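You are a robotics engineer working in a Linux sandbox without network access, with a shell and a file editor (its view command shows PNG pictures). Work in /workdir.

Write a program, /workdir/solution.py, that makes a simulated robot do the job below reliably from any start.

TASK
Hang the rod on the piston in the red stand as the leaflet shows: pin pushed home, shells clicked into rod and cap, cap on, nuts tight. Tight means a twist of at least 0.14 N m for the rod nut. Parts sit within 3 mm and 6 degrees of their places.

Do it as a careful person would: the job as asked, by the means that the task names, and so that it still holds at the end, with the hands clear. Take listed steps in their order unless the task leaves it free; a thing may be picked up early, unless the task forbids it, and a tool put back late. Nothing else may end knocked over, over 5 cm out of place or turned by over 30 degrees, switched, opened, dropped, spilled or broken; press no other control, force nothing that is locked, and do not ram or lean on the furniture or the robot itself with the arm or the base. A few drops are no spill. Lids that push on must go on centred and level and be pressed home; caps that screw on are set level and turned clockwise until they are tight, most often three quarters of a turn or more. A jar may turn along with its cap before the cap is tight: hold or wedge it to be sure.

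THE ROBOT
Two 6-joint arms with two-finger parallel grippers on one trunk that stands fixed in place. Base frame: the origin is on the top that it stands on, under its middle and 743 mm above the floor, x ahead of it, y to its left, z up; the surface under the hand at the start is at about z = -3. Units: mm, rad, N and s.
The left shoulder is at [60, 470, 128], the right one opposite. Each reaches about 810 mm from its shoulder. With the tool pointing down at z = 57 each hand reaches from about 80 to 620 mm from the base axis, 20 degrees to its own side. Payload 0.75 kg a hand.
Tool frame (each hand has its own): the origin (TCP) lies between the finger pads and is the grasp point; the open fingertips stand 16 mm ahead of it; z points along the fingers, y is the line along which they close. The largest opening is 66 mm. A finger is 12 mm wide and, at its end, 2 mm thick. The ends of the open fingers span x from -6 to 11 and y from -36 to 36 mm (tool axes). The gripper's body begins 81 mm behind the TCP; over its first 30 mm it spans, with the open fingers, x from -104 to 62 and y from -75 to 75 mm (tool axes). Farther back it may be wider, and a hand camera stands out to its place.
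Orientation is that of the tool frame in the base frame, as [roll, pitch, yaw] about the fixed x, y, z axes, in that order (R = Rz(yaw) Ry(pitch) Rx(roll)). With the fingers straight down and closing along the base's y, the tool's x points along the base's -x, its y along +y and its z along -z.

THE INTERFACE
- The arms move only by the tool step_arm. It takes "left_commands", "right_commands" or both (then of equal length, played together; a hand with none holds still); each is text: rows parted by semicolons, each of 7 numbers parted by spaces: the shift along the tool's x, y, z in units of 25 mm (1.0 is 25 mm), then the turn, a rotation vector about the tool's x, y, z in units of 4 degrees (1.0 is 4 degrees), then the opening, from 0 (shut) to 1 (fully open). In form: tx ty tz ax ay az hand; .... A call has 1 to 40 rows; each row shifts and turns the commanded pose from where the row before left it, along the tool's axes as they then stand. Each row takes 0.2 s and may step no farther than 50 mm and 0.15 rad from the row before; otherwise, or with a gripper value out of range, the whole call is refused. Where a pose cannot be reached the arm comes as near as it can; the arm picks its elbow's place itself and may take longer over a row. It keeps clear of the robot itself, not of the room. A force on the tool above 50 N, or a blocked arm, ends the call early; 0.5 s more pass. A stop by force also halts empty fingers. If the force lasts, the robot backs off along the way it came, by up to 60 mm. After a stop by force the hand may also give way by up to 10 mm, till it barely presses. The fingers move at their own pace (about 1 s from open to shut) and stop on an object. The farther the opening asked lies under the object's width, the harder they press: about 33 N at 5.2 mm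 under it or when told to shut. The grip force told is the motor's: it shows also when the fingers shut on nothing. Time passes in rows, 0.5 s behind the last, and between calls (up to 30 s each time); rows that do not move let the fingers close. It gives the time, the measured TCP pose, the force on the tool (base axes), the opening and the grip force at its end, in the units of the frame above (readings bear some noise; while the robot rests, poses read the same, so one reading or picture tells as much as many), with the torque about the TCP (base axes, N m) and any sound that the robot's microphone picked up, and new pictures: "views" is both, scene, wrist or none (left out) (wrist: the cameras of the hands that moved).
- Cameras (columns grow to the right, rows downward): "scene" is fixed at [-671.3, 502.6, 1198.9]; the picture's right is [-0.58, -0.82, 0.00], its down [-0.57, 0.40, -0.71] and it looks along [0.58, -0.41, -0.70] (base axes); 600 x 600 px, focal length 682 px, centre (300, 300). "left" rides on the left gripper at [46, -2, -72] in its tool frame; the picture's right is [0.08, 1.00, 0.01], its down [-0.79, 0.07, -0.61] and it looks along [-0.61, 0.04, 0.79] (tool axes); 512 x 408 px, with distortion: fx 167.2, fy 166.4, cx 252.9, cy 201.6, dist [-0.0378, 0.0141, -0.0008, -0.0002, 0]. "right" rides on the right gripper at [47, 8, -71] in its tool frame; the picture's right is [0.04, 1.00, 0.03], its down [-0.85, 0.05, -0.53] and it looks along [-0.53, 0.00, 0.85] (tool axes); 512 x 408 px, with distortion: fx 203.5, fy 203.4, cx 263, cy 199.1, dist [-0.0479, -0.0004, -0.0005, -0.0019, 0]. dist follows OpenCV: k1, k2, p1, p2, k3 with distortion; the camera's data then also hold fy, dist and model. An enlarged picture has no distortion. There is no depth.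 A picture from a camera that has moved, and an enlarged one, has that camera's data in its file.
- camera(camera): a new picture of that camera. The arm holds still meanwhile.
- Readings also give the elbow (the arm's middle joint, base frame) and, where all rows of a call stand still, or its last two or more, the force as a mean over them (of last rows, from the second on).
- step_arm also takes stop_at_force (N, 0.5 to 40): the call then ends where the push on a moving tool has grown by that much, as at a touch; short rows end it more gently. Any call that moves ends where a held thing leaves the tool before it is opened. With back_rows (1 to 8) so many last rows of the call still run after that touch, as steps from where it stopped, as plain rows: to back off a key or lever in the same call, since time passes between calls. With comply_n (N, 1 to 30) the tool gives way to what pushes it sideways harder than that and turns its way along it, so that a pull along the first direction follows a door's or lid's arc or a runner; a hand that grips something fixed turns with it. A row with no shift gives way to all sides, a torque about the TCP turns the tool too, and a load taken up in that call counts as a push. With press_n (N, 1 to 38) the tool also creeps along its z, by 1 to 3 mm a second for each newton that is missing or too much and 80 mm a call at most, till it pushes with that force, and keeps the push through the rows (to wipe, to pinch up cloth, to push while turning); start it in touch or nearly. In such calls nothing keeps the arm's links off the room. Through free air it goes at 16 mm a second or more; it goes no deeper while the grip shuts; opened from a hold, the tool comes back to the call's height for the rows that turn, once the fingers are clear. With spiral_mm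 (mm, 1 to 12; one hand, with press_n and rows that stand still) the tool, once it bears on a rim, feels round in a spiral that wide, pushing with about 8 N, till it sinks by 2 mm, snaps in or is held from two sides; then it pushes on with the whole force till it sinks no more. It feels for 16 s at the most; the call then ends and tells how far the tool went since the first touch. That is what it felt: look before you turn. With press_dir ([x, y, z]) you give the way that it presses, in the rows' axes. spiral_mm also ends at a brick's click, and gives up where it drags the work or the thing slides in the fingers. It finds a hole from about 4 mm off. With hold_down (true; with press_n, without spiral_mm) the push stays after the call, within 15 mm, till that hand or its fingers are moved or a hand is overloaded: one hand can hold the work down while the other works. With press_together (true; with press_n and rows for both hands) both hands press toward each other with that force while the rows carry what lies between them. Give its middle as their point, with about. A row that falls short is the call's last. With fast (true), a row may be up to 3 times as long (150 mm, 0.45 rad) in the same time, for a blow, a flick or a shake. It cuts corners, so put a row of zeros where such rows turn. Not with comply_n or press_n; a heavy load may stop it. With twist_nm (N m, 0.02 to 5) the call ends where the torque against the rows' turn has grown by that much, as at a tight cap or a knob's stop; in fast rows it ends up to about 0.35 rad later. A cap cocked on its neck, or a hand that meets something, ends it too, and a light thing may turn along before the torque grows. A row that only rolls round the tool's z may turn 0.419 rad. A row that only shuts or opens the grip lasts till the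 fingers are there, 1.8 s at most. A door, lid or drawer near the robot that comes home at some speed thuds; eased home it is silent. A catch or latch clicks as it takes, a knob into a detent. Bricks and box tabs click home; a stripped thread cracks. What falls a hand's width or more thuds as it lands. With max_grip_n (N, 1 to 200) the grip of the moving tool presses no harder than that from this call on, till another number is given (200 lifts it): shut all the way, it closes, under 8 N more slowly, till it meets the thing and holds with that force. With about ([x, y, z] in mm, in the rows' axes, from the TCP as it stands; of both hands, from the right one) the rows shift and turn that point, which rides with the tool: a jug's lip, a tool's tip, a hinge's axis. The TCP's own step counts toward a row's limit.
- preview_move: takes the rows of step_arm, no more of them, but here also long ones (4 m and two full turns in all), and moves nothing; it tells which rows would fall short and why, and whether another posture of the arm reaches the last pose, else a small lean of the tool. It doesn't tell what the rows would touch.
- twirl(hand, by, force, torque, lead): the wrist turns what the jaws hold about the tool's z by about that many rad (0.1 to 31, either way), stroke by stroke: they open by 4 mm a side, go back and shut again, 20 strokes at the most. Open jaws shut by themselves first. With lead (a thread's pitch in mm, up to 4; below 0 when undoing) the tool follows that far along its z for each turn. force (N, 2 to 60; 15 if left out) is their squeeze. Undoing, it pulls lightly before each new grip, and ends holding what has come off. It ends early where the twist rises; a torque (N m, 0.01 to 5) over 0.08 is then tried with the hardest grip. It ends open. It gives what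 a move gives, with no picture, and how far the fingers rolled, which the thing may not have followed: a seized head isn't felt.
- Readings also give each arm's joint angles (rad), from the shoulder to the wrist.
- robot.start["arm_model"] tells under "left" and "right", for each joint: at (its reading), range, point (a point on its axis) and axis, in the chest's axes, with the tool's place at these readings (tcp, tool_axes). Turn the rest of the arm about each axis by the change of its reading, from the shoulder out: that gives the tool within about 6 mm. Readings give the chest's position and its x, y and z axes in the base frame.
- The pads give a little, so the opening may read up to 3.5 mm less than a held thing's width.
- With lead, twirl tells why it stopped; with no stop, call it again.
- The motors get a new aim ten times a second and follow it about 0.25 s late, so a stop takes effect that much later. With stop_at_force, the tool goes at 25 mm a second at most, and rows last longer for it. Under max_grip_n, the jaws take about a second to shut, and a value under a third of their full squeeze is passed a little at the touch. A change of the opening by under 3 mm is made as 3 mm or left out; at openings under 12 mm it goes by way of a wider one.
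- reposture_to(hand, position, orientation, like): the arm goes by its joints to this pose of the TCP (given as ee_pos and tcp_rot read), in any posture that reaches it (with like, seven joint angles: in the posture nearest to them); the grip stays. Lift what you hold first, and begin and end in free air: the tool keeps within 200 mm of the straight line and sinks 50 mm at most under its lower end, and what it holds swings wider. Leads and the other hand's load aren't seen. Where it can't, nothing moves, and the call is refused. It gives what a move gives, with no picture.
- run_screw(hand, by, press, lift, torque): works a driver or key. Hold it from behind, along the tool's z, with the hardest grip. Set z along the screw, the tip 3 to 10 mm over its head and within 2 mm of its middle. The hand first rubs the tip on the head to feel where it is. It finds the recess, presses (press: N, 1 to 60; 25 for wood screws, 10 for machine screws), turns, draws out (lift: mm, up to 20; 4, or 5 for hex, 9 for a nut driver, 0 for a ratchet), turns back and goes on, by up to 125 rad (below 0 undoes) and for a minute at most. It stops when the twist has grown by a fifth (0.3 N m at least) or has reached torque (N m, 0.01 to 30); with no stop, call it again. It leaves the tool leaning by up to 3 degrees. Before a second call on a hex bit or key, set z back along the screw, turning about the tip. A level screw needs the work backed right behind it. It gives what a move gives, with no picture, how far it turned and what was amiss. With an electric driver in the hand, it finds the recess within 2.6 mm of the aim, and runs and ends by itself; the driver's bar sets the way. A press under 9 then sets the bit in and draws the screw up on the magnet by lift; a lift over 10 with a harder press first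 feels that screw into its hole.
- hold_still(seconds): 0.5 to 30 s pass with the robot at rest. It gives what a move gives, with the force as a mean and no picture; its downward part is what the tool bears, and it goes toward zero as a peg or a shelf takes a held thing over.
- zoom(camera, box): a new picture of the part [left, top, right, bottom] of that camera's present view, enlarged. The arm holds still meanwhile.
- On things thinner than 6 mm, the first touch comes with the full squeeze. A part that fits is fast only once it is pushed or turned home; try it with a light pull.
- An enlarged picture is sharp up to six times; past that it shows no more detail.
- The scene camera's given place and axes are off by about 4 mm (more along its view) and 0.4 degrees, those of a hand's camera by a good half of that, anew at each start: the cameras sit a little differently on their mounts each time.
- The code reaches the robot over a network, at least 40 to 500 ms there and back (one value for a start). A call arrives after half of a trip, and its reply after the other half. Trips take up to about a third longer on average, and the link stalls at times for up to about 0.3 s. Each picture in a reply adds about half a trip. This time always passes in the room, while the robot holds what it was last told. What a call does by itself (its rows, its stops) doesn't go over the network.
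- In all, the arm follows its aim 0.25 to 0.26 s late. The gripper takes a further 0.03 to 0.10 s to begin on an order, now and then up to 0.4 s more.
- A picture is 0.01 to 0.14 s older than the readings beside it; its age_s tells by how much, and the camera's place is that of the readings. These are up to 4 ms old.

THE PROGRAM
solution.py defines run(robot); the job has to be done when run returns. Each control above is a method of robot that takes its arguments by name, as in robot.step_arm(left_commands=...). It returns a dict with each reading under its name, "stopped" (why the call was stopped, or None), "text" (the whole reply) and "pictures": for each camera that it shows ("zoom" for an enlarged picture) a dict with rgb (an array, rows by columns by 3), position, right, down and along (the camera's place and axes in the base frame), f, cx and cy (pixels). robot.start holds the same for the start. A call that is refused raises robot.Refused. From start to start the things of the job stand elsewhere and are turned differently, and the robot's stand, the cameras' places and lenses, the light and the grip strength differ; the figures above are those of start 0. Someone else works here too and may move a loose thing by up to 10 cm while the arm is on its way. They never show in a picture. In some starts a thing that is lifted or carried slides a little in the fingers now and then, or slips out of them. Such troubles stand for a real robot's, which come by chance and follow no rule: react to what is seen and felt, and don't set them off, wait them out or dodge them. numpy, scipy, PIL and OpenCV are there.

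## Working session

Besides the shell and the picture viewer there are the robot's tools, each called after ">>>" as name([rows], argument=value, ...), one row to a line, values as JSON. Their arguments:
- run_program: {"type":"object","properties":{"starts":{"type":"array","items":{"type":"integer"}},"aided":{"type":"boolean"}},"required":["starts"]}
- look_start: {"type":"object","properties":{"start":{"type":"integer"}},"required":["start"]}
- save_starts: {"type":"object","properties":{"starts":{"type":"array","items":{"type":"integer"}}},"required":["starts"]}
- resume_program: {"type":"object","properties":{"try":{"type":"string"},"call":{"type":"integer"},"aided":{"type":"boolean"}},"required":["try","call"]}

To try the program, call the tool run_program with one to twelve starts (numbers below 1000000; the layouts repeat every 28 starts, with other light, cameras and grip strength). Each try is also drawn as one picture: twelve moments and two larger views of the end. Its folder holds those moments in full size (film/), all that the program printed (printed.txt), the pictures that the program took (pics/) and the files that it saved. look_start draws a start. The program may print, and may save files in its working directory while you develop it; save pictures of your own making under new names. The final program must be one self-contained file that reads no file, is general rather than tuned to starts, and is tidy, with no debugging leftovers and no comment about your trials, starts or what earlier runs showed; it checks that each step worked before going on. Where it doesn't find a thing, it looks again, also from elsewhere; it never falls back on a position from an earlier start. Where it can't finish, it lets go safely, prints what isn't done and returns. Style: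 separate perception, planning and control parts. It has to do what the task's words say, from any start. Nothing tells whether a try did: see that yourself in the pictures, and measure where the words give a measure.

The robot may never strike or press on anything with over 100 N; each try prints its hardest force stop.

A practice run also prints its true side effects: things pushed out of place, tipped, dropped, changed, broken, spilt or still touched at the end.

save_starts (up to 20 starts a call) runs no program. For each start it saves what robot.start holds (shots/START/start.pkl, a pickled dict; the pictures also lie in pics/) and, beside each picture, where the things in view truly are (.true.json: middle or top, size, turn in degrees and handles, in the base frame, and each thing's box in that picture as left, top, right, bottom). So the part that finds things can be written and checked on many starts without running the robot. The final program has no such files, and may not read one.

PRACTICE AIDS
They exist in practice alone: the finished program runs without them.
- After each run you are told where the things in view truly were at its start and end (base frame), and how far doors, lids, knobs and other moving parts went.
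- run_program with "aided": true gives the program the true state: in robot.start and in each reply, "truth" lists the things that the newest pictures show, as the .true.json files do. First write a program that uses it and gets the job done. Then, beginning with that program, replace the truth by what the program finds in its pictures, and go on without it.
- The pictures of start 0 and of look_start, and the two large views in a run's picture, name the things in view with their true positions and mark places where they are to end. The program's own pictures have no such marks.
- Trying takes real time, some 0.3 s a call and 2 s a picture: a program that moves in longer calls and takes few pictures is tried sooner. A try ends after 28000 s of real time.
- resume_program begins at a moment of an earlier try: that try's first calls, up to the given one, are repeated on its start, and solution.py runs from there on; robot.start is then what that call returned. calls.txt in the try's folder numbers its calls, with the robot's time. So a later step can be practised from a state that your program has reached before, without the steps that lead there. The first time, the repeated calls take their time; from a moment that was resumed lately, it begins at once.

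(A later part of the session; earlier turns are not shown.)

```bash
cd /workdir; cat src/30_arm.py src/31_hand.py src/34_handling.py
```

```text
# ======================================================================================
# CONTROL
# ======================================================================================

class Link:
    """The line to the robot, with its latest readings."""

    def __init__(self, robot):
        self.robot = robot
        self.readings = robot.start
        self.clicked = False  # whether a click was heard since this was last cleared

    def call(self, name, **arguments):
        try:
            reply = getattr(self.robot, name)(**arguments)
        except self.robot.Refused as refusal:
            raise Failed(f'the robot refused {name}: {refusal}') from refusal
        self.readings = {**self.readings, **reply}
        self.clicked |= any(sound in str(reply.get('heard')) for sound in ('click', 'snap'))
        return reply


class Servo:
    """Drives one arm's soft joints, making up for their sag and friction."""

    STIFFNESS = np.array([84, 250, 250, 52, 90, 20.])  # N m per rad
    JITTER = np.array([1, 1.5, 2.5, 2, 2.5, 2]) * 1e-3

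    def __init__(self, link, hand):
        self.link, self.hand = link, hand
        self.kin = Kinematics(hand, link.readings)
        self.load = (0., np.zeros(3))  # weight in N, and where it acts in the tool's frame
        self.opening = 1.
        self.command = self.q - self.sag(self.q)
        self.trust = 0.
        self.effort = 0.  # N with which the arm is pushing
        self.shunned = []  # postures in which something went wrong

    @property
    def q(self):
        return self.kin.read(self.link.readings)

    @property
    def force(self):
        return norm(self.link.readings[self.hand + '_wrist_force'])

    @property
    def width(self):
        return self.link.readings[self.hand + '_width']

    def give(self, q, force, point, torque=(0, 0, 0)):
        """How far the joints yield to a force at a point of the tool."""
        return self.kin.jacobian(q, point).T @ np.r_[np.asarray(force) / 1000, torque] / self.STIFFNESS

    def sag(self, q):
        weight, point = self.load
        return self.kin.gravity(q) * [0, 0.0023, 0.0023, 0, 0, 0] + self.give(q, -weight * EZ, point)

    def friction(self, q):
        """How far each joint trails its aim."""
        return (np.array([4.5, 2.5, 3, 3, 3, 3]) + np.abs(self.kin.gravity(q)) * [0, 1.25, 1.25, 0, 0, 0]) * 1e-3

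    def commands(self, path):
        """The commands under which the joints pass through these readings."""
        moves = np.diff([self.q, *path], axis=0)
        return [q - self.sag(q) + np.sign(move) * (self.friction(q) - self.JITTER * np.exp(-abs(move) / self.JITTER))
                for q, move in zip(path, moves)]

    def rows(self, commands):
        """The commands as (row, command) pairs, with long steps split up."""
        rows, last, before = [], self.command, self.kin.fk(self.command)
        for command in commands:
            length, angle = gap(before, self.kin.fk(command))
            for q in np.linspace(last, command, int(max(length / 45, angle / 0.14)) + 2)[1:]:
                step = untwist(inv(before) @ self.kin.fk(q)) / np.repeat([25, 4 * DEG], 3)
                rows.append((' '.join(f'{v:.5f}' for v in (*step, self.opening)), q))
                last, before = q, self.kin.fk(q)
        return rows

    def send(self, commands, rest=1, **options):
        """Plays commands, then rests for some rows."""
        rows = self.rows(list(commands) + [commands[-1] if len(commands) else self.command] * rest)
        for i in range(0, len(rows), 40):
            text = '; '.join(row for row, _ in rows[i:i + 40])
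            self.link.call('step_arm', **{self.hand + '_commands': text}, **options)
            self.command = rows[i:i + 40][-1][1]
            self.check()

    def check(self):
        """Fails if the last move ended early."""
        reply = self.link.readings
        if reply['stopped'] or 'out of reach' in reply['text']:
            self.resume()
            raise Failed(f"the {self.hand} arm stopped: {reply['stopped'] or 'out of reach'}")

    def resume(self):
        """Goes on from where the arm is, after a move that the robot ended by itself."""
        self.command, self.trust = self.q - self.sag(self.q), 0.

    def follow(self, path, rest=1):
        """Moves through free air, and learns from where the arm ends up what it was really told."""
        self.send(self.commands(path), rest)
        self.command = self.command + (self.q - path[-1]) * (1 - self.trust)
        self.trust, self.effort = 0.5, 0.

    def traverse(self, path):
        """Follows a long path; past a straight wrist the arm has to be sent by its joints."""
        for index, (straight, rows) in enumerate(itertools.groupby(path, key=lambda q: abs(q[4]) < 0.15)):
            rows = list(rows)
            if index and not straight:
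                command = rows[0] - self.sag(rows[0])
                T = self.kin.fk(command)
                self.link.call('reposture_to', hand=self.hand, position=T[:3, 3].tolist(),
                               orientation=Rotation.from_matrix(T[:3, :3]).as_euler('xyz').tolist(),
                               like=np.insert(command * self.kin.sign, 2, 0).tolist())
                self.command, self.trust = command, 0.
                self.check()
            if not straight:
                self.follow(rows)
class Arm(Servo):
    """An arm that moves its tool to true poses, and what it holds."""

    def __init__(self, link, hand):
        super().__init__(link, hand)
        self.lens = View(link.readings['pictures'][hand])
        self.cal = Calibration(self.kin, inv(self.kin.fk(self.q)) @ self.lens.told)
        self.home = np.array([0, -0.35, 1.45, 0, 1.85, 0])
        self.held, self.grasp, self.hold = None, None, None  # hold: the held part's pose in the tool's frame
        self.trail = []  # the poses through which the held part can be drawn back

    def pose(self):
        return self.cal.tool(self.q)

    def camera(self):
        return self.pose() @ self.cal.seat()

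    def line(self, T, step):
        """Joint readings along the straight way to a pose, in steps of so many mm."""
        start, bend = self.pose(), np.sign(self.q[4] + self.cal.error(self.q)[4])
        length, angle = gap(start, T)
        count = int(max(length, angle * 150) / step) + 1
        path = [self.cal.reading(between(start, T, (i + 1) / count), bend, 0.01) for i in range(count)]
        if any(q is None for q in path) or np.abs(np.diff([self.q, *path], axis=0)).max() > 0.6:
            raise Failed(f'the {self.hand} arm cannot move straight there')
        return path

    def slide(self, T, step=8):
        self.follow(self.line(T, step))

    def settle(self, T, point=TIP, loose=EZ, tolerance=0.35, tries=9):
        """Nudges the arm until a point of the tool is where pose T has it; the loose direction matters less."""
        for attempt in range(tries):
            now = self.pose()
            error, angle = apply(T, point) - apply(now, point), gap(now, T)[1]
            if max(norm(error - 0.6 * loose * (error @ loose)) / tolerance, angle / 0.01) < 1 + attempt / 8:
                return
            move = np.zeros(6) if angle < 0.008 else self.line(T, 1000)[-1] - self.q
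            move[3:] *= abs(move[3:]) > 0.003
            J = self.kin.jacobian(self.q + self.cal.error(self.q), point)[:3]
            move[:3] = np.linalg.solve(J[:, :3], error - J[:, 3:] @ move[3:])
            move[:3] *= abs(move[:3]) * norm(J[:, :3].T) > tolerance / 2
            self.follow([self.q + move], rest=0)

    def push(self, T, direction, force, point=TIP, guided=False, done=lambda: False):
        """Feeds the tool along a direction toward pose T, as long as this force brings it on.

        It steers for its line, unless it is guided by what it pushes. Returns how many mm are
        still missing. The arm is left pressing.
        """
        def error():
            return apply(T, point) - apply(self.pose(), point)

        stalls, steer = 0, np.zeros(3)
        for _ in range(70):
            missing = error() @ direction
            if missing < 0.4 or stalls == 2 or done():
                break
            advance = min(missing, 2. if self.effort else 3.)
            aim = shift((advance - missing) * direction) @ T
            if guided and self.effort:
                aim = between(aim, shift(advance * direction) @ self.pose(), 0.4)
            else:
                steer = np.clip(0.9 * steer + 0.35 * (error() - missing * direction), -2, 2)
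            lead = self.give(self.q, direction, point)
            spring = self.kin.jacobian(self.q, point)[:3] @ lead
            softness, swerve = spring @ direction, norm(np.cross(spring, direction)) + 0.01
            commands = self.commands(self.line(shift(steer) @ aim, 2.1))
            self.send([command + self.effort * lead for command in commands], rest=int(self.effort > 0))
            gained = missing - error() @ direction
            if gained > advance + 1.5:
                self.effort = max(self.effort - (gained - advance) / softness / 2, 0)
            elif gained < 0.4 * advance:
                stalls += self.effort >= force and gained < 0.3
                more = min(0.4 * self.effort + 1.5, max(missing, 5) / softness, 2.5 / swerve)
                self.effort = min(self.effort + more, force)
        return error() @ direction

    def shove(self, T, direction, force, point=TIP):
        """Pushes toward pose T for a moment, harder than the arm may do for long. Returns how many mm are missing."""
        def missing():
            return (apply(T, point) - apply(self.pose(), point)) @ direction

        self.relax()
        self.settle(shift(-(missing() + (0 if self.held else 2)) * direction) @ T, point, direction, 0.8, 3)
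        command = self.commands(self.line(shift(min(8 - missing(), 0) * direction) @ T, 1000))[-1]
        with contextlib.suppress(Failed):
            self.send([command + self.give(self.q, force * (direction - 0.05 * EZ), point)], rest=4)
        self.relax()
        return missing()

    def relax(self):
        """Stops pressing."""
        self.effort = 0.
        self.send(np.linspace(self.command, self.q - self.sag(self.q), 4)[1:])

    def set_fingers(self, width):
        opening = float(np.clip(width / MAX_WIDTH, 0, 1))
        if opening != self.opening:
            self.opening = opening
            self.send([], rest=3)

    def carry(self, part, T=None):
        """Notes that the fingers hold a part that has pose T, or nothing."""
        self.held, self.hold = part, part and inv(self.pose()) @ T
        self.load = (part.weight, apply(self.hold, part.balance)) if part else (0., np.zeros(3))

    def feels(self, grasp):
        """Whether the shut fingers stand as far apart as a grasp needs."""
        return max(grasp.width - 3.5, 0.3 * grasp.width) < self.width < grasp.width + 0.6

    def hover(self, T, nose, direction):
        """Moves the held part to pose T, most exactly at its nose and across a direction."""
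        self.trail = self.trail or [self.pose()]
        if gap(self.pose() @ self.hold, T)[0] > 2:
            self.slide(T @ inv(self.hold), 5)
        self.settle(T @ inv(self.hold), apply(self.hold, nose), direction)

    def feed(self, T, nose, direction, force, guided=False):
        """Pushes the held part toward pose T. Returns how many mm are missing."""
        self.trail.append(self.pose())
        return self.push(T @ inv(self.hold), direction, force, apply(self.hold, nose), guided)
class Handler:
    """Picks parts up, passes them from hand to hand and lets them go."""

    def __init__(self, cell):
        self.cell, self.planner, self.scout = cell, Planner(cell), Scout(cell)

    def sight(self, arm, part, spread):
        """Measures a part's pose as this hand sees it."""
        return measure(part, self.cell.pictures(part.corners(), arm), part.T, spread, 0.6).seen_by(0)

    def close_on(self, arm, part, T, grasp):
        """Shuts the fingers on a part at pose T. Returns the pose into which they have pushed it."""
        tool = T @ grasp.T
        arm.slide(backed(tool, 4), 6)
        arm.settle(backed(tool, 3), tolerance=0.7)
        if part.name == 'nut':
            arm.settle(tool, tolerance=0.4)
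        else:
            arm.push(tool, tool[:3, 2], 2.)
        arm.set_fingers(0)
        part.lost = not arm.feels(grasp) and arm.width < grasp.width
        require(arm.feels(grasp), f'the fingers did not close well on the {part.name}')
        off = untwist(shift(-TIP) @ inv(arm.pose()) @ tool @ shift(TIP)) * [1, 0, 1, 0, 1, 0]
        arm.grasp = grasp
        return arm.pose() @ shift(TIP) @ twist(off) @ shift(-TIP) @ inv(grasp.T)

    def approach(self, part, move):
        """Brings the open fingers close to a part, looking at it on the way."""
        arm = move.arm
        self.cell.travel(arm, move.q)
        arm.set_fingers(move.grasp.width + 2 * Planner.GAP)
        self.cell.take_bearings(arm)
        part.found(self.sight(arm, part, lying_spread(part.T, 3, 6 / part.extent)))
        arm.slide(backed(part.T @ move.grasp.T, 32))
        part.found(self.sight(arm, part, lying_spread(part.T, 1, 2 / part.extent)))

    def pick(self, part, move):
        arm = move.arm
        self.approach(part, move)
        arm.carry(part, self.close_on(arm, part, part.T, move.grasp))
        arm.slide(raised(arm.pose(), Planner.STANDOFF - 10), 6)

    def hand_over(self, part, give, receive):
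        giver, taker = give.arm, receive.arm
        self.cell.travel(giver, give.q)
        taker.set_fingers(receive.grasp.width + 2 * Planner.GAP)
        self.cell.travel(taker, receive.q)
        for arm in (giver, taker):
            self.cell.take_bearings(arm)
        T = self.sight(taker, part, np.repeat([3, 0.06], 3))
        giver.carry(part, T)
        taker.slide(backed(T @ receive.grasp.T, 25))
        T = self.sight(taker, part, np.repeat([1, 0.02], 3))
        taker.carry(part, self.close_on(taker, part, T, receive.grasp))
        self.let_go(giver, Planner.STANDOFF)

    def reach_for(self, poses, way, width, touching):
        """Takes a hand to where it can press in one of some (cost, tool pose). Returns the arm and its way's ends."""
        plan = self.planner.poke(poses, way, width, touching)
        require(plan, f'no hand can get at the {touching[0].name}')
        _, arm, _, path, q = plan[0]
        arm.set_fingers(width)
        self.cell.travel(arm, q)
        self.cell.take_bearings(arm)
        return (arm, *path)

    def let_go(self, arm, distance=35, gap_=Planner.GAP):
        """Opens the fingers a little and draws them back."""
        self.cell.things()
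        arm.carry(None)
        arm.relax()
        if arm.opening == 0:
            arm.set_fingers(arm.width + 2 * gap_)
        arm.slide(backed(arm.pose(), distance), 6)

    def acquire(self, part, plan):
        """Carries out a plan up to where its last move begins. Returns that move."""
        if not self.cell.holder(part):
            self.pick(part, plan[0])
        if len(plan) > 2:
            self.hand_over(part, *plan[1:3])
        move = plan[-1]
        self.cell.travel(move.arm, move.q)
        self.cell.take_bearings(move.arm)
        require(move.arm.feels(move.grasp), f'the {part.name} has shifted in the fingers')
        return move

    def relocate(self, part, plan):
        """Lays a part down somewhere else."""
        move = self.acquire(part, plan)
        arm, T = move.arm, move.path[-1]
        arm.hover(raised(T, 10), part.shape.middle, EZ)
        arm.feed(raised(T, -2), part.shape.middle, -EZ, 2)
        self.let_go(arm, Planner.STANDOFF)

    def arrange(self, part, cost_onward):
        """Lays a part down anew for as long as that makes it easier to go on."""
        for _ in range(4):
            cost = cost_onward()
            if cost < Planner.FAIR:
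                return
            cost_anew, plan = self.planner.detour(part, cost_onward)
            if cost_anew + 2 >= cost:
                return
            self.relocate(part, plan)

    def fetch(self, part, goal):
        """Brings a part to where its way in begins. Returns the move that puts it in."""
        plan = self.planner.delivery(part, goal)
        if total(plan) > Planner.FAIR:
            self.arrange(part, lambda: total(self.planner.delivery(part, goal)))
            plan = self.planner.delivery(part, goal)
        require(plan, f'no hand can bring the {part.name} to its place')
        return self.acquire(part, plan)

    def put_away(self, arm):
        """Lays down what a hand holds."""
        part = arm.held
        plan = self.planner.detour(part, lambda: 0)[1]
        require(plan, f'there is no place to lay the {part.name} down')
        self.relocate(part, plan)

    def get_clear(self, arm):
        """After trouble: notes whether a hand still holds its part, and draws it back from what it was at."""
        arm.relax()
        if arm.held:
            self.cell.things()
            arm.held.lost = arm.width < 0.3 * min(arm.grasp.width, 10)
            if arm.held.lost:
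                arm.carry(None)
        while arm.held and arm.trail:
            arm.slide(arm.trail.pop(), 5)
        if not arm.held and self.cell.space(arm).clearance(arm.q) < 10:
            self.let_go(arm)
```

```bash
cd /workdir; cat src/32_cell.py src/33_scout.py src/35_nuts.py
```

```text
class Cell:
    """The robot and what it knows of its workplace: it looks, and it moves clear of things."""

    # Poses from which the hands' cameras survey the bench: bearing toward the other arm, distance from
    # the shoulder, and the tool's lean outward, lean to the side and roll.
    SURVEY = ((15, 270, 0, 0, 0), (45, 330, 0, -15, 0), (72, 400, 8, 0, 0), (55, 400, 12, 20, 90),
              (35, 400, 18, -20, -90), (60, 330, 25, 0, 130), (65, 220, -8, 10, -45), (80, 190, -10, 0, 20))
    SAFE_HEIGHT = 335

    def __init__(self, robot):
        self.link = Link(robot)
        self.arms = [Arm(self.link, hand) for hand in HANDS]
        self.scene = View(robot.start['pictures']['scene'])
        self.bench, self.kit = Bench(), Kit()
        self.foot = np.eye(4)  # the pose of the mast's foot

    def other(self, arm):
        return self.arms[arm is self.arms[0]]

    def holder(self, part):
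        return next((arm for arm in self.arms if arm.held is part), None)

    @contextlib.contextmanager
    def supposing(self, part, T):
        """Takes a part to lie at pose T, and the hands to be empty, while a plan is made."""
        before = part.T, part.base, [arm.held for arm in self.arms]
        part.T, part.base, (self.arms[0].held, self.arms[1].held) = T, None, (None, None)
        try:
            yield
        finally:
            part.T, part.base, (self.arms[0].held, self.arms[1].held) = before

    def things(self):
        """All that is known to stand on the bench or to be in a hand."""
        for arm in self.arms:
            if arm.held:
                arm.held.T = arm.pose() @ arm.hold
        for part in self.kit.loose:
            if part.base:
                part.T = None if part.base.T is None else part.base.T @ part.seat
        return [p for p in (self.kit.leaflet, *self.kit.fixed, *self.kit.loose) if p.T is not None]

    def blocks(self, apart):
        """Blocks for the robot's body and for all things, apart from some and from what sits on those."""
        things = [p for p in self.things() if p not in apart and not (p.base and p.base in apart)]
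        return robot_blocks(self.foot, [arm.kin.shoulder for arm in self.arms]) + sum(map(part_blocks, things), [])

    def room(self, places, part):
        """How far the bench is free round the spots under some places, for a part to lie there."""
        free = cv2.distanceTransform(grow(grow(self.bench.bare, 12), -12).astype(np.uint8), cv2.DIST_L2, 5)
        column, row = (places[:, :2] - self.bench.CORNER).astype(int).T
        balls = np.array([(x, y, self.bench.z + 10, 0) for x, y, _ in places])
        return np.minimum(free[row, column], block_distances(np.array(self.blocks([part])), balls).min(1))

    def space(self, arm, touching=None, alone=False, without=None):
        """The arm's surroundings; alone takes the other arm to be at home.

        Given things that they are touching, the fingers may come up to these and to the bench.
        """
        other = self.other(arm)
        top = [block(np.eye(4), (-900, -1500, -100), (1500, 1500, self.bench.z))]
        hard = self.blocks([arm.held, without, *(touching or [])]) + (top if touching is None else [])
        balls = Space(other, [], [], None).gripping(other.width).body(other.home if alone else other.q)
        load = apply(arm.hold, arm.held.outline) if arm.held else ()
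        return Space(arm, hard, sum(map(part_blocks, touching or []), top), np.vstack(balls)).gripping(arm.width, load)

    def travel(self, arm, q, room=70):
        """Takes an arm to some joint readings.

        The other arm goes home first if it is empty and leaves no way or less room than this; with None, it stays.
        """
        other, space, route = self.other(arm), self.space(arm), None
        if norm(q - arm.q) < 0.01:
            return
        if room and not other.held and norm(other.q - other.home) > 0.1:
            if ball_clearance(np.vstack(space.body(q)), space.balls) > room:
                with contextlib.suppress(Failed):
                    route = space.route(arm.q, q)
            if route is None:
                self.travel(other, other.home, None)
        arm.trail = []
        arm.traverse(eased(route or self.space(arm).route(arm.q, q)))

    def blockers(self, looker, *posture):
        """The bodies that may stand in a camera's way, as (shape, pose); posture is the looker's joints and width."""
        bodies = [(p.shape, p.T) for p in self.things()] + [(MAST, self.foot @ MAST_POSE), (MAST_FOOT, self.foot)]
        for arm in self.arms:
            q, width = posture if posture and arm is looker else (arm.q, arm.width)
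            T, points = arm.cal.chain(q)
            bodies += [(FINGERS[side], T @ shift(side * width / 2 * EY)) for side in (-1, 1)]
            bodies += [(LINK, frame(points[i + 1] - points[i], rot(2, q[0])[:, 1], points[i])) for i in (1, 2)]
            if arm is not looker:
                bodies += [(PALM, T), (HAND_CAMERA, arm.camera())]
        return bodies

    def aimed(self, arm, T=None):
        """The whole view of a hand's camera, or of the scene camera, without a new picture."""
        view = copy.copy(arm.lens if arm else self.scene)
        view.T = T if T is not None else arm.camera() if arm else self.scene.T
        return view

    def picture(self, arm, points=None):
        """A new view from a hand's camera, or from the scene camera, enlarged round some points."""
        camera, whole = arm.hand if arm else 'scene', self.aimed(arm)
        if points is None:
            view = View(self.link.call('camera', camera=camera)['pictures'][camera], whole.T)
        else:
            view = View(self.link.call('zoom', camera=camera, box=whole.box(points))['pictures']['zoom'], whole.T)
        view.blockers = self.blockers(arm)
        return view

    def sees(self, arm, point):
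        """Whether a point lies near enough in front of a hand's camera."""
        view = self.aimed(arm)
        return view.holds(view.project(point)) and norm(view.T[:3, 3] - point) < 420

    def pictures(self, points, first=None):
        """Enlarged views of some points from all cameras that face them, beginning with one hand's."""
        middle = points.mean(0)
        arms = [arm for arm in sorted(self.arms, key=lambda arm: arm is not first) if arm is first or self.sees(arm, middle)]
        return [self.picture(arm, points + 8 * unit(points - middle)) for arm in (*arms, None)]

    def take_bearings(self, arm):
        """Improves an arm's calibration by what its camera sees of the bench."""
        view = self.picture(arm)
        information = self.bench.locate(view, 12)
        if information is not None:
            arm.cal.learn(arm.cal.camera_misfit(arm.q, view.T, information))

    def rise(self, arm):
        """Lifts a hand straight up to where nothing on the bench can be in its way."""
        T = arm.pose()
        for lean in np.arange(0, 60, 10) * DEG:
            heading = rot(2, arm.q[0])
            up = pose(heading @ rot(1, -lean) @ heading.T @ T[:3, :3], [*T[:2, 3], max(T[2, 3], self.SAFE_HEIGHT)])
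            if arm.cal.reading(up) is not None:
                return arm.follow(eased([arm.q, arm.cal.reading(up)]))
        raise Failed(f'the {arm.hand} arm cannot rise')

    def find_fingertips(self, arm):
        """Learns how the camera sits on the hand from where it sees the fingers."""
        sights = []
        for width in (25, 45, MAX_WIDTH):
            arm.set_fingers(width)
            view = self.picture(arm, apply(arm.pose(), corners((-15, -width / 2 - 14, 0), (15, width / 2 + 14, 20))))
            view.T, view.blockers = arm.cal.seat(), []
            sights.append((Shape(*[finger_solid(side, arm.width) for side in (-1, 1)]), [view]))
        tip = TIP
        for doubt in (2.5, 0.7):
            fits = [Fit(*sight, shift(tip - TIP), [doubt] * 3 + [0.004] * 3, 0.05, TIP) for sight in sights]
            tip = np.median([apply(fit.T, TIP) for fit in fits], axis=0)
        if np.median([fit.score for fit in fits]) > 0.2:
            arm.cal.learn(arm.cal.fingertip_misfit(apply(inv(arm.cal.seat()), tip)))

    def survey_poses(self, arm):
        inward = -np.sign(arm.kin.shoulder[1])
        for bearing, distance, lean, side, roll in self.SURVEY:
            heading = rot(2, inward * bearing * DEG)
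            R = heading @ rot(1, np.pi - lean * DEG) @ rot(0, inward * side * DEG) @ rot(2, inward * roll * DEG)
            q = arm.kin.ik(pose(R, [*(arm.kin.shoulder + distance * heading[:, 0])[:2], self.SAFE_HEIGHT + 10]))
            if arm.kin.within_limits(q):
                yield q

    def survey(self, arm):
        """Shows the bench to a hand's camera from several poses. Returns (joints, view, information) for each."""
        sightings = []
        for i, q in enumerate(self.survey_poses(arm)):
            arm.follow(eased([arm.q, q]))
            if i == 1:
                self.find_fingertips(arm)
            view = self.picture(arm)
            information = self.bench.locate(view, 110)
            if information is not None and np.all(np.less(gap(view.T, view.told), (100, 0.25))):
                sightings.append((arm.q, view, information))
                self.bench.views.append(view)
        arm.follow(eased([arm.q, arm.home]))
        if len(sightings) < 3:
            raise Failed(f'the {arm.hand} camera does not find itself on the bench')
        return sightings

    def calibrate(self):
        """Maps the bench and learns the arms' errors on it."""
        for arm in self.arms:
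            self.rise(arm)
            arm.follow(eased([arm.q, arm.home + [0.5 * np.sign(arm.kin.shoulder[1]), 0, 0, 0, 0, 0]]))
        self.bench.z = -5.
        for x, y in itertools.product((90, 370), (-370, -70, 230)):
            self.bench.views.append(self.picture(None, corners((x - 140, y - 150, 0), (x + 140, y + 150, 0))))
        tiles = len(self.bench.views)
        self.bench.redraw()
        sightings = {arm.cal: self.survey(arm) for arm in self.arms}
        for _ in range(2):
            self.bench.adjust(tiles)
        tie_bench_to_arms(self.bench, sightings)
        self.bench.redraw()
        self.scene.T = self.bench.views[0].T
        self.find_mast()

    def find_mast(self):
        for doubt in (6, 2):
            self.foot = Fit(MAST_FOOT, self.bench.views, self.foot, [doubt, doubt, doubt / 2, 0.001, 0.001, 0.005], 0.5).T

    def viewpoints(self, arm, point, distance, elevation, space):
        """Reachable (cost, joints) from which a hand's camera faces a point, best across the scene camera's view."""
        random = np.random.default_rng(int(self.link.readings['t']))
        aim = inv(arm.cal.seat() @ frame(arm.cal.seat()[2, :3] - 0.17 * arm.cal.seat()[0, :3], EY))
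        across = unit(np.cross(EZ, self.scene.T[:3, 3] - point))
        options = []
        for _ in range(900):
            higher, further = random.normal(0, 0.25), random.uniform(1, 1.8)
            direction = rot(2, random.uniform(-np.pi, np.pi)) @ rot(1, -elevation - higher)[:, 0]
            T = frame(-direction, random.standard_normal(3), point + direction * distance * further) @ aim
            options.append((2 * abs(higher) + 1.5 * further - 1.5 * abs(direction @ across) + space.least_strain(T), T))
        for cost, T in sorted(options, key=lambda option: option[0])[:120]:
            q = space.rate([T])[1]
            if q is not None and space.clearance(q) > 22:
                yield cost + 0.05 * np.abs(q - arm.q).sum() + (q[4] * arm.q[4] < 0), q

    def face(self, arm, parts, point, distance=150, elevation=0.6, avoid=()):
        """Brings a hand's camera to where it sees some parts well, and tells whether it could.

        Given poses to avoid, it keeps out of the way of the other hand, which is about to take those.
        """
        other, space = self.other(arm), self.space(arm).gripping(MAX_WIDTH)
        for q in (other.cal.reading(T, np.sign(other.q[4])) for T in avoid):
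            space.balls = space.balls if q is None else np.vstack([space.balls, *self.space(other).body(q)])
        options = []
        for cost, q in itertools.islice(self.viewpoints(arm, point, distance, elevation, space), 12):
            view = self.aimed(arm, arm.cal.tool(q) @ arm.cal.seat())
            view.blockers = self.blockers(arm, q, MAX_WIDTH)
            for part in parts:
                seen = apply(part.T, part.shape.seen(view, part.T, 2000)[0])
                cost -= 3 / len(parts) * np.log(1 + np.sum(norm(seen - point) < distance / 3))
            options.append((cost, q))
        for _, q in sorted(options, key=lambda option: option[0])[:3]:
            with contextlib.suppress(Failed):
                self.travel(arm, q, None)
                arm.set_fingers(MAX_WIDTH)
                self.take_bearings(arm)
                return True
        return False

    def expose(self, part, point):
        """Has a free hand face a point of a part, unless the cameras see enough of that part already."""
        shown = 0
        for arm in (None, *[arm for arm in self.arms if self.sees(arm, point)]):
            view = self.aimed(arm)
            view.blockers = self.blockers(arm)
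            shown += len(part.shape.seen(view, part.T)[0])
        arms = sorted(self.arms, key=lambda arm: norm(arm.pose()[:3, 3] - point))
        return shown > 70 or any(self.face(arm, [part], point) for arm in arms if not arm.held)
class Scout:
    """Finds the things on the bench, and finds them again when they have gone."""

    REACH = 150  # mm round a place that one look covers

    def __init__(self, cell):
        self.cell, self.kit = cell, cell.kit

    def bodies(self, part):
        """What takes up room on the bench, besides this part."""
        cell = self.cell
        return ([(p.shape, p.T) for p in cell.things() if part not in (p, p.base)] + [(MAST_FOOT, cell.foot)]
                + [(ARM_BASE, shift([*arm.kin.shoulder[:2], 0])) for arm in cell.arms])

    def size_up(self, search, part, slides=(0,)):
        """Finds a large thing and its size; it may stand farther along its y than it first seems."""
        def ranked(fits):
            return sorted(fits, key=lambda fit: fit.score * np.sqrt(fit.count) * (buried(fit, bodies) / 2 - 1))

        bodies, shapes = self.bodies(part), [Shape(*part.solids, size=size) for size in (0.96, 1.06)]
        spread = np.array([3, 0.02 * part.extent, 1, 0.005, 0.005, 0.02, 0.035])
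        guesses = ranked(search.candidates(part, part.ways()[:1], bodies, growth=0.05))[:3]
        fit = ranked(Fit(shape, search.best_views(part, guess.T, 10), guess.T @ shift(y * EY), spread, 0.5, (0, 0, 0))
                     for guess, shape, y in itertools.product(guesses, shapes, slides))[0]
        part.resize(fit.shape.size * fit.size)
        fit = measure(part, search.best_views(part, fit.T, 10), fit.T, 0.4 * spread, 0.5, (0, 0, 0))
        part.resize(part.size * fit.size)
        part.found(fit.T)

    def take_stock(self):
        """Finds what the views of the survey show. The stand gives the size of the whole kit."""
        kit, search = self.kit, Search(self.cell.bench, self.cell.bench.views)
        for part in self.cell.things():
            part.T, part.lost = None, True
        laden_stand = Part('stand', stand_solids() + piston_solids(), twins=kit.stand.twins[1:])
        self.size_up(search, laden_stand)
        kit.resize(laden_stand.size)
        for part in (kit.stand, kit.piston):
            part.found(laden_stand.T)
        self.size_up(search, kit.leaflet, range(-100, 101, 25))
        resting_pin = Part('pin on its rest', pin_rest_solids() + pin_solids(PIN_REST_HEIGHT), twins=kit.pin_rest.twins[1:])
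        resting_pin.resize(kit.size)
        for part in (kit.rod, kit.cradle, kit.tray, resting_pin, kit.cap, *kit.shells, *kit.nuts):
            ways = part.ways(2) if part in kit.shells else part.ways()[:1]
            fit = search.candidates(part, ways, self.bodies(part), count=5)[0]
            if merit(part, fit) > CLEAR:
                part.found(fit.T)
                if part is resting_pin:
                    kit.pin_rest.found(fit.T)
                    kit.pin.found(fit.T @ shift(PIN_REST_HEIGHT * kit.size * EZ))

    def find_circlip(self):
        """Turns the piston's x toward the circlip. It is looked for in the bore that the scene camera faces."""
        piston, clip = self.kit.piston, Shape(*circlip_solids(), size=self.kit.size)
        facing, averted = sorted((piston.T @ twin for twin in piston.twins),
                                 key=lambda T: -apply(inv(T), self.cell.scene.T[:3, 3])[0])
        view = self.cell.picture(None, apply(facing, clip.corners))
        views = Fit(piston.shape, [view], facing, np.repeat([0.1, 0.001], 3), 1.).views
        piston.found(facing if Fit(clip, views, facing, np.repeat([0.1, 0.001], 3), 0.1).score > SURE else averted)

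    def overlook(self, place):
        """Views of the bench round a place, from the scene camera and from the hands' cameras on several sides."""
        cell, area = self.cell, place + corners(*np.outer([-1, 1], [self.REACH, self.REACH, 0]))
        views, sides = [], []
        for arm in sorted(cell.arms, key=lambda arm: (bool(arm.held), norm(arm.kin.shoulder - place))):
            for _, q in cell.viewpoints(arm, place, 230, 1.1, cell.space(arm, alone=True)):
                side = unit((arm.cal.tool(q) @ arm.cal.seat())[:3, 3] - place)
                if len(sides) < 4 and all(norm(side - other) > 0.4 for other in sides):
                    with contextlib.suppress(Failed):
                        cell.travel(arm, q)
                        if not arm.held:
                            arm.set_fingers(MAX_WIDTH)
                        cell.take_bearings(arm)
                        views += [cell.picture(arm, area)] + [cell.picture(None, area) for _ in range(len(sides) == 0)]
                        sides.append(side)
        return views or [cell.picture(None, area)]

    def confirm(self, part, T):
        """Tests a guess in enlarged pictures."""
        views = self.cell.pictures(apply(T, part.shape.corners))
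        fit = Fit(part.shape, views, T, np.maximum(lying_spread(T, 2, 6 / part.extent), np.repeat([1, 0.08], 3)), 0.6)
        return Fit(part.shape, views, fit.T, np.repeat([1, 0.05], 3), 0.6)

    def places(self, near):
        """Spots on the bench to look at: a given one, then all others, the nearest first."""
        grid = np.array([(x, y, self.cell.bench.z) for x in (70, 280, 490) for y in range(-440, 441, 220)])
        in_leaflet = -block_distances(np.array(part_blocks(self.kit.leaflet)), np.pad(grid + 50 * EZ, ((0, 0), (0, 1))))
        return [np.r_[near[:2], self.cell.bench.z], *sorted(grid[in_leaflet.max(1) < 40], key=lambda p: norm(p - near))]

    def recall(self, part, T):
        """Tests a pose that a part is known to have been near."""
        part.T = T
        self.cell.expose(part, part.middle())
        return self.confirm(part, T)

    def comb(self, part, place):
        """Tested guesses for a part that lies near a place."""
        last, part.T, bodies = part.T, None, self.bodies(part)
        try:
            search = Search(self.cell.bench, self.overlook(place))
            fits = search.candidates(part, part.ways(), bodies, place, self.REACH, 12)
            fits = [self.confirm(part, fit.T) for fit in fits[:3] if fit.score > FAINT]
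            return [fit for fit in fits if not buried(fit, bodies)]
        finally:
            part.T = last

    def make_sure(self, part, *hints):
        """Looks for a part if it is lost: where it was, at some poses that it may have taken, and all over the bench."""
        if not part.lost:
            return
        near, part.base = (self.kit.stand if part.T is None else part).middle(), None
        guesses = [] if part.T is None else [T for T in (*hints, part.T) if norm(apply(T, part.shape.middle) - near) < 100]
        for place in self.places(near):
            fits = self.comb(part, place) + [self.recall(part, T) for T in guesses]
            best, guesses = max(fits, key=lambda fit: merit(part, fit), default=None), []
            if best and merit(part, best) > (CLEAR + SURE) / 2:
                last = best.T if part.T is None else part.T
                return part.found(min((best.T @ twin for twin in part.twins), key=lambda T: gap(T, last)[1]))
        raise Failed(f'the {part.name} was not found')
class NutRunner:
    """Runs the nuts down their studs with the fingers and tightens them."""

    STEP = 0.06  # rad by which a nut is turned between two readings of the twist
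    FELT, TIGHT, ENOUGH = 0.12, 0.23, 0.29  # N m as read, of which some 0.06 are the wrist's own friction
    GAP = 4.5  # mm between each open finger and the nut; wider fingers would meet the cap

    def __init__(self, hands):
        self.hands, self.cell, self.kit = hands, hands.cell, hands.cell.kit

    def look(self, arm, nut):
        """Measures the rod, and a nut on it. Returns the nut's pose as this hand sees it."""
        rod = self.kit.rod
        views = self.cell.pictures(apply(nut.T, corners((-35, -35, -55), (35, 35, 25))), arm)
        ground = measure(rod, views, rod.T, (0.5, 0.5, 0.2, 0.02, 0.02, 0.06), 1., (0, 0, 0))
        rod.found(ground.T)
        stud = self.kit.stud(np.sign(nut.seat[1, 3]), nut.seat[2, 3] / self.kit.size)
        guess = rod.T @ stud @ turn(2, np.arctan2(nut.seat[1, 0], nut.seat[0, 0]))
        fit = measure(nut, ground.views, guess, (1, 1, 1, 0.01, 0.01, 0.3), 0.15)
        nut.found(fit.T, rod)
        return fit.seen_by(0)

    def height(self, nut):
        """How far a nut stands above the cap."""
        return nut.seat[2, 3] - (ROD_LENGTH + LUG_HEIGHT) * self.kit.size

    def circle(self, arm, T):
        """Joint readings, a step apart, that turn a gripped nut from pose T on for as long as the arm can."""
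        space, hold = self.cell.space(arm, [self.kit.rod, self.kit.cap]), inv(T) @ arm.pose()
        path = [arm.q]
        while len(path) * self.STEP < 5.6:
            q = arm.cal.reading(screwed(T, len(path) * self.STEP) @ hold, np.sign(arm.q[4]), 0.12 if path[3:] else 0.03)
            if q is None or norm(q - path[-1]) > 0.3 or space.clearance(q) < 0:
                break
            path.append(q)
        return path[1:]

    def turn(self, arm, path, rest):
        """Follows a path, bearing lightly on the nut. Returns the twist against the hand at its end."""
        arm.send([command + arm.give(q, -4 * EZ, TIP) for q, command in zip(path, arm.commands(path))], rest)
        return -np.dot(self.cell.link.readings[arm.hand + '_wrist_torque'], arm.kin.fk(arm.q)[:3, 2])

    def stroke(self, arm, nut, T):
        """Turns a nut that is gripped at pose T and lets it go. Returns the greatest twist."""
        rod, width = self.kit.rod, arm.width
        T = frame(rod.T[:3, 2], T[:3, 1], T[:3, 3])
        arm.carry(None)
        nut.found(T, rod)
        hold, path = inv(arm.pose()) @ T, self.circle(arm, T)
        free = (self.height(nut) - 1) / PITCH * 2 * np.pi / self.STEP
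        done, felt, peak = 0, 0., 0.
        while done < len(path) and peak < self.ENOUGH and (arm.width < width + 0.6 or peak < self.FELT):
            ahead = 1 if felt > self.FELT else int(np.clip(free - done, 4, 24))
            felt = self.turn(arm, path[done:done + ahead][::-2][::-1], 4 if ahead == 1 else 0)
            done, peak = done + ahead, max(peak, felt)
            require(arm.width > width - 3, 'the nut has left the fingers')
        nut.found(arm.pose() @ hold, rod)
        self.hands.let_go(arm, 18, self.GAP)
        return peak

    def tighten(self, nut):
        """Turns a nut, stroke by stroke, until it bears on the cap and resists."""
        cell, arms = self.cell, self.cell.arms
        for _ in range(24):
            cell.things()
            plan = self.hands.planner.stroke(arms, nut, [self.kit.rod, self.kit.cap])
            require(plan, 'no hand can turn the nut')
            _, arm, grasp, path, q = plan[0]
            arm.set_fingers(grasp.width + 2 * self.GAP)
            cell.travel(arm, q, 15)
            if len(arms) > 1:
                arms = [arm]
                cell.take_bearings(arm)
                cell.face(cell.other(arm), [nut, self.kit.rod], nut.middle(), avoid=[T @ grasp.T for T in path[::2]])
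            nut.found(path[0], self.kit.rod)
            T = self.look(arm, nut)
            if arm.cal.reading(T @ grasp.T, np.sign(q[4])) is None:
                T = T @ turn(2, -np.pi / 3)
            if self.stroke(arm, nut, self.hands.close_on(arm, nut, T, grasp)) > self.TIGHT:
                self.look(arm, nut)
                return require(self.height(nut) < 1.5, 'the nut jams above the cap')
        raise Failed('the nut does not come tight')
```

```bash
cd /workdir; cat dev/e11.py; cat dev/build.sh dev/s.sh dev/p.sh dev/q.sh; cat dev/last.py; ls runs | tail -8
```

```text
from dbg import *
def hooks():
    lib.print=lambda *a:None
    wrap_(Job,'align',lambda j,r,n,a,b,*x,**k:log('align',a.held.name,'in',b.name,tw(inv(b.T)@a.pose()@a.hold),'w',a.width))
    wrap_(Job,'inspect',lambda j,r,n,p,b,*x,**k:log('inspect',p.name,'in',b.name,tw(p.seat)))
    wrap_(Handler,'close_on',lambda h,r,n,a,p,T,g:log('grip',p.name,a.hand,'dw',float(a.width-g.width)))
    wrap_(Handler,'relocate',lambda h,r,n,p,plan:log('RELOCATED',p.name,p.middle()))
    wrap_(Scout,'make_sure',lambda h,r,n,p,*a:n and log('REFOUND',p.name,p.middle(),p.T[2,:3]))
    wrap_(NutRunner,'look',lambda s,r,n,a,p:log('nutlook h',float(s.height(p)),'yaw',float(np.arctan2(p.seat[1,0],p.seat[0,0])/DEG%60),'rod',s.kit.rod.offset(s.kit.bore())[3:]*57.3))
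    Q=[]
    wrap_(NutRunner,'turn',lambda s,r,n,a,p,*x,**k:Q.append('%d/%.1f'%(100*r,a.width) if len(p)==1 else '%d'%(100*r)))
    wrap_(NutRunner,'stroke',lambda s,r,n,*a:(log('stroke peak',float(r),*Q),Q.clear()))
    f=Job.recover
    def recover(j,*a,**k): err();rel();return f(j,*a,**k)
    Job.recover=recover
    for cls,name in ((Search,'candidates'),(Scout,'size_up'),(Cell,'calibrate')):
        def quiet(*a,_f=getattr(cls,name),**k):
            S['quiet']+=1
            try: return _f(*a,**k)
            finally: S['quiet']-=1
        setattr(cls,name,quiet)
def run(robot):
    robot=begin(robot);hooks();done=0
    if robot.start['t']>0:
        o,name=resume(robot);done=int(name);j=Job.__new__(Job);j.cell=o.cell;j.facing=o.facing;j.kit=o.kit;j.hands=Handler(j.cell);j.planner,j.scout,j.runner=j.hands.planner,j.hands.scout,NutRunner(j.hands)
    else: j=Job(robot);S['cell']=j.cell
    try:
        if robot.start['t']==0: j.cell.calibrate();j.cell.truth=S.get('all');save(j,'0')
        for i,(name,f) in list(enumerate(j.steps(),1))[done:globals().get('LAST')]:
            j.attempt(f);j.cell.bench.views=[];rel();log('DONE',name);save(j,str(i))
    except Failed: j.recover(True);log('GAVE UP')
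    except Exception: err();log('CRASH')
    try: j.withdraw();log('END')
    except Exception: err();log('CRASH')
#!/bin/bash
# usage: build.sh [experiment.py]  -> dev/lib.py (all of src) and solution.py (lib + optional experiment)
cd /workdir; python3 - "$@" <<'P'
import glob,sys
t='\n\n\n'.join(open(f).read().strip('\n') for f in sorted(glob.glob('src/*.py')))+'\n'
open('dev/lib.py','w').write(t)
if len(sys.argv)>1: t='import sys;sys.path.insert(0,"/workdir/dev")\nfrom lib import *\n'+''.join(open(f).read() for f in sys.argv[1:])
open('solution.py','w').write(t)
P
#!/bin/bash
# s.sh RUN : one line per start + troubles
for d in /workdir/runs/$1*; do echo "== $(basename $d) $(grep DONE $d/out.txt | tail -1) $(tail -1 $d/out.txt | cut -c1-40)"; grep -E "ERROR|RELOC|REFOUND" $d/out.txt | sed -E "s/ERROR Failed\(//; s/ < attempt.*//; s/require:[0-9]+ < //; s/ c[0-9]+\]/]/; s/:[0-9]+//g" | cut -c1-${3:-150} | head -${2:-5}; done
#!/bin/bash
# p.sh RUN_startN from to [exclude] [width]
awk -F'[][ ]' "\$2>=$2 && \$2<=$3" /workdir/runs/$1/out.txt | grep -v -E "${4:-XXX}" | sed -E 's/ [0-9]+s c[0-9]+//; s/ sl \[.*//; s/:[0-9]+//g; s/ \(the readings are.*measured one//; s/ERROR Failed//' | cut -c1-${5:-150}; echo
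#!/bin/bash
# q.sh RUN_startN include-regex from to [width]
grep -E "$2" /workdir/runs/$1/out.txt | awk -F'[][ ]' "\$2>=${3:-0} && \$2<=${4:-99999}" | sed -E 's/ [0-9]+s c[0-9]+//; s/ sl \[.*//; s/:[0-9]+//g; s/ \(the readings are.*measured one//; s/ERROR Failed//; s/fit[0-9]+ //; s/\[[0-9, ]+\] \[/[/' | cut -c1-${5:-120}
LAST=5
037_start81
037_start82
037_start83
038_start81
039_start37
039_start76
039_start81
040_start76
```

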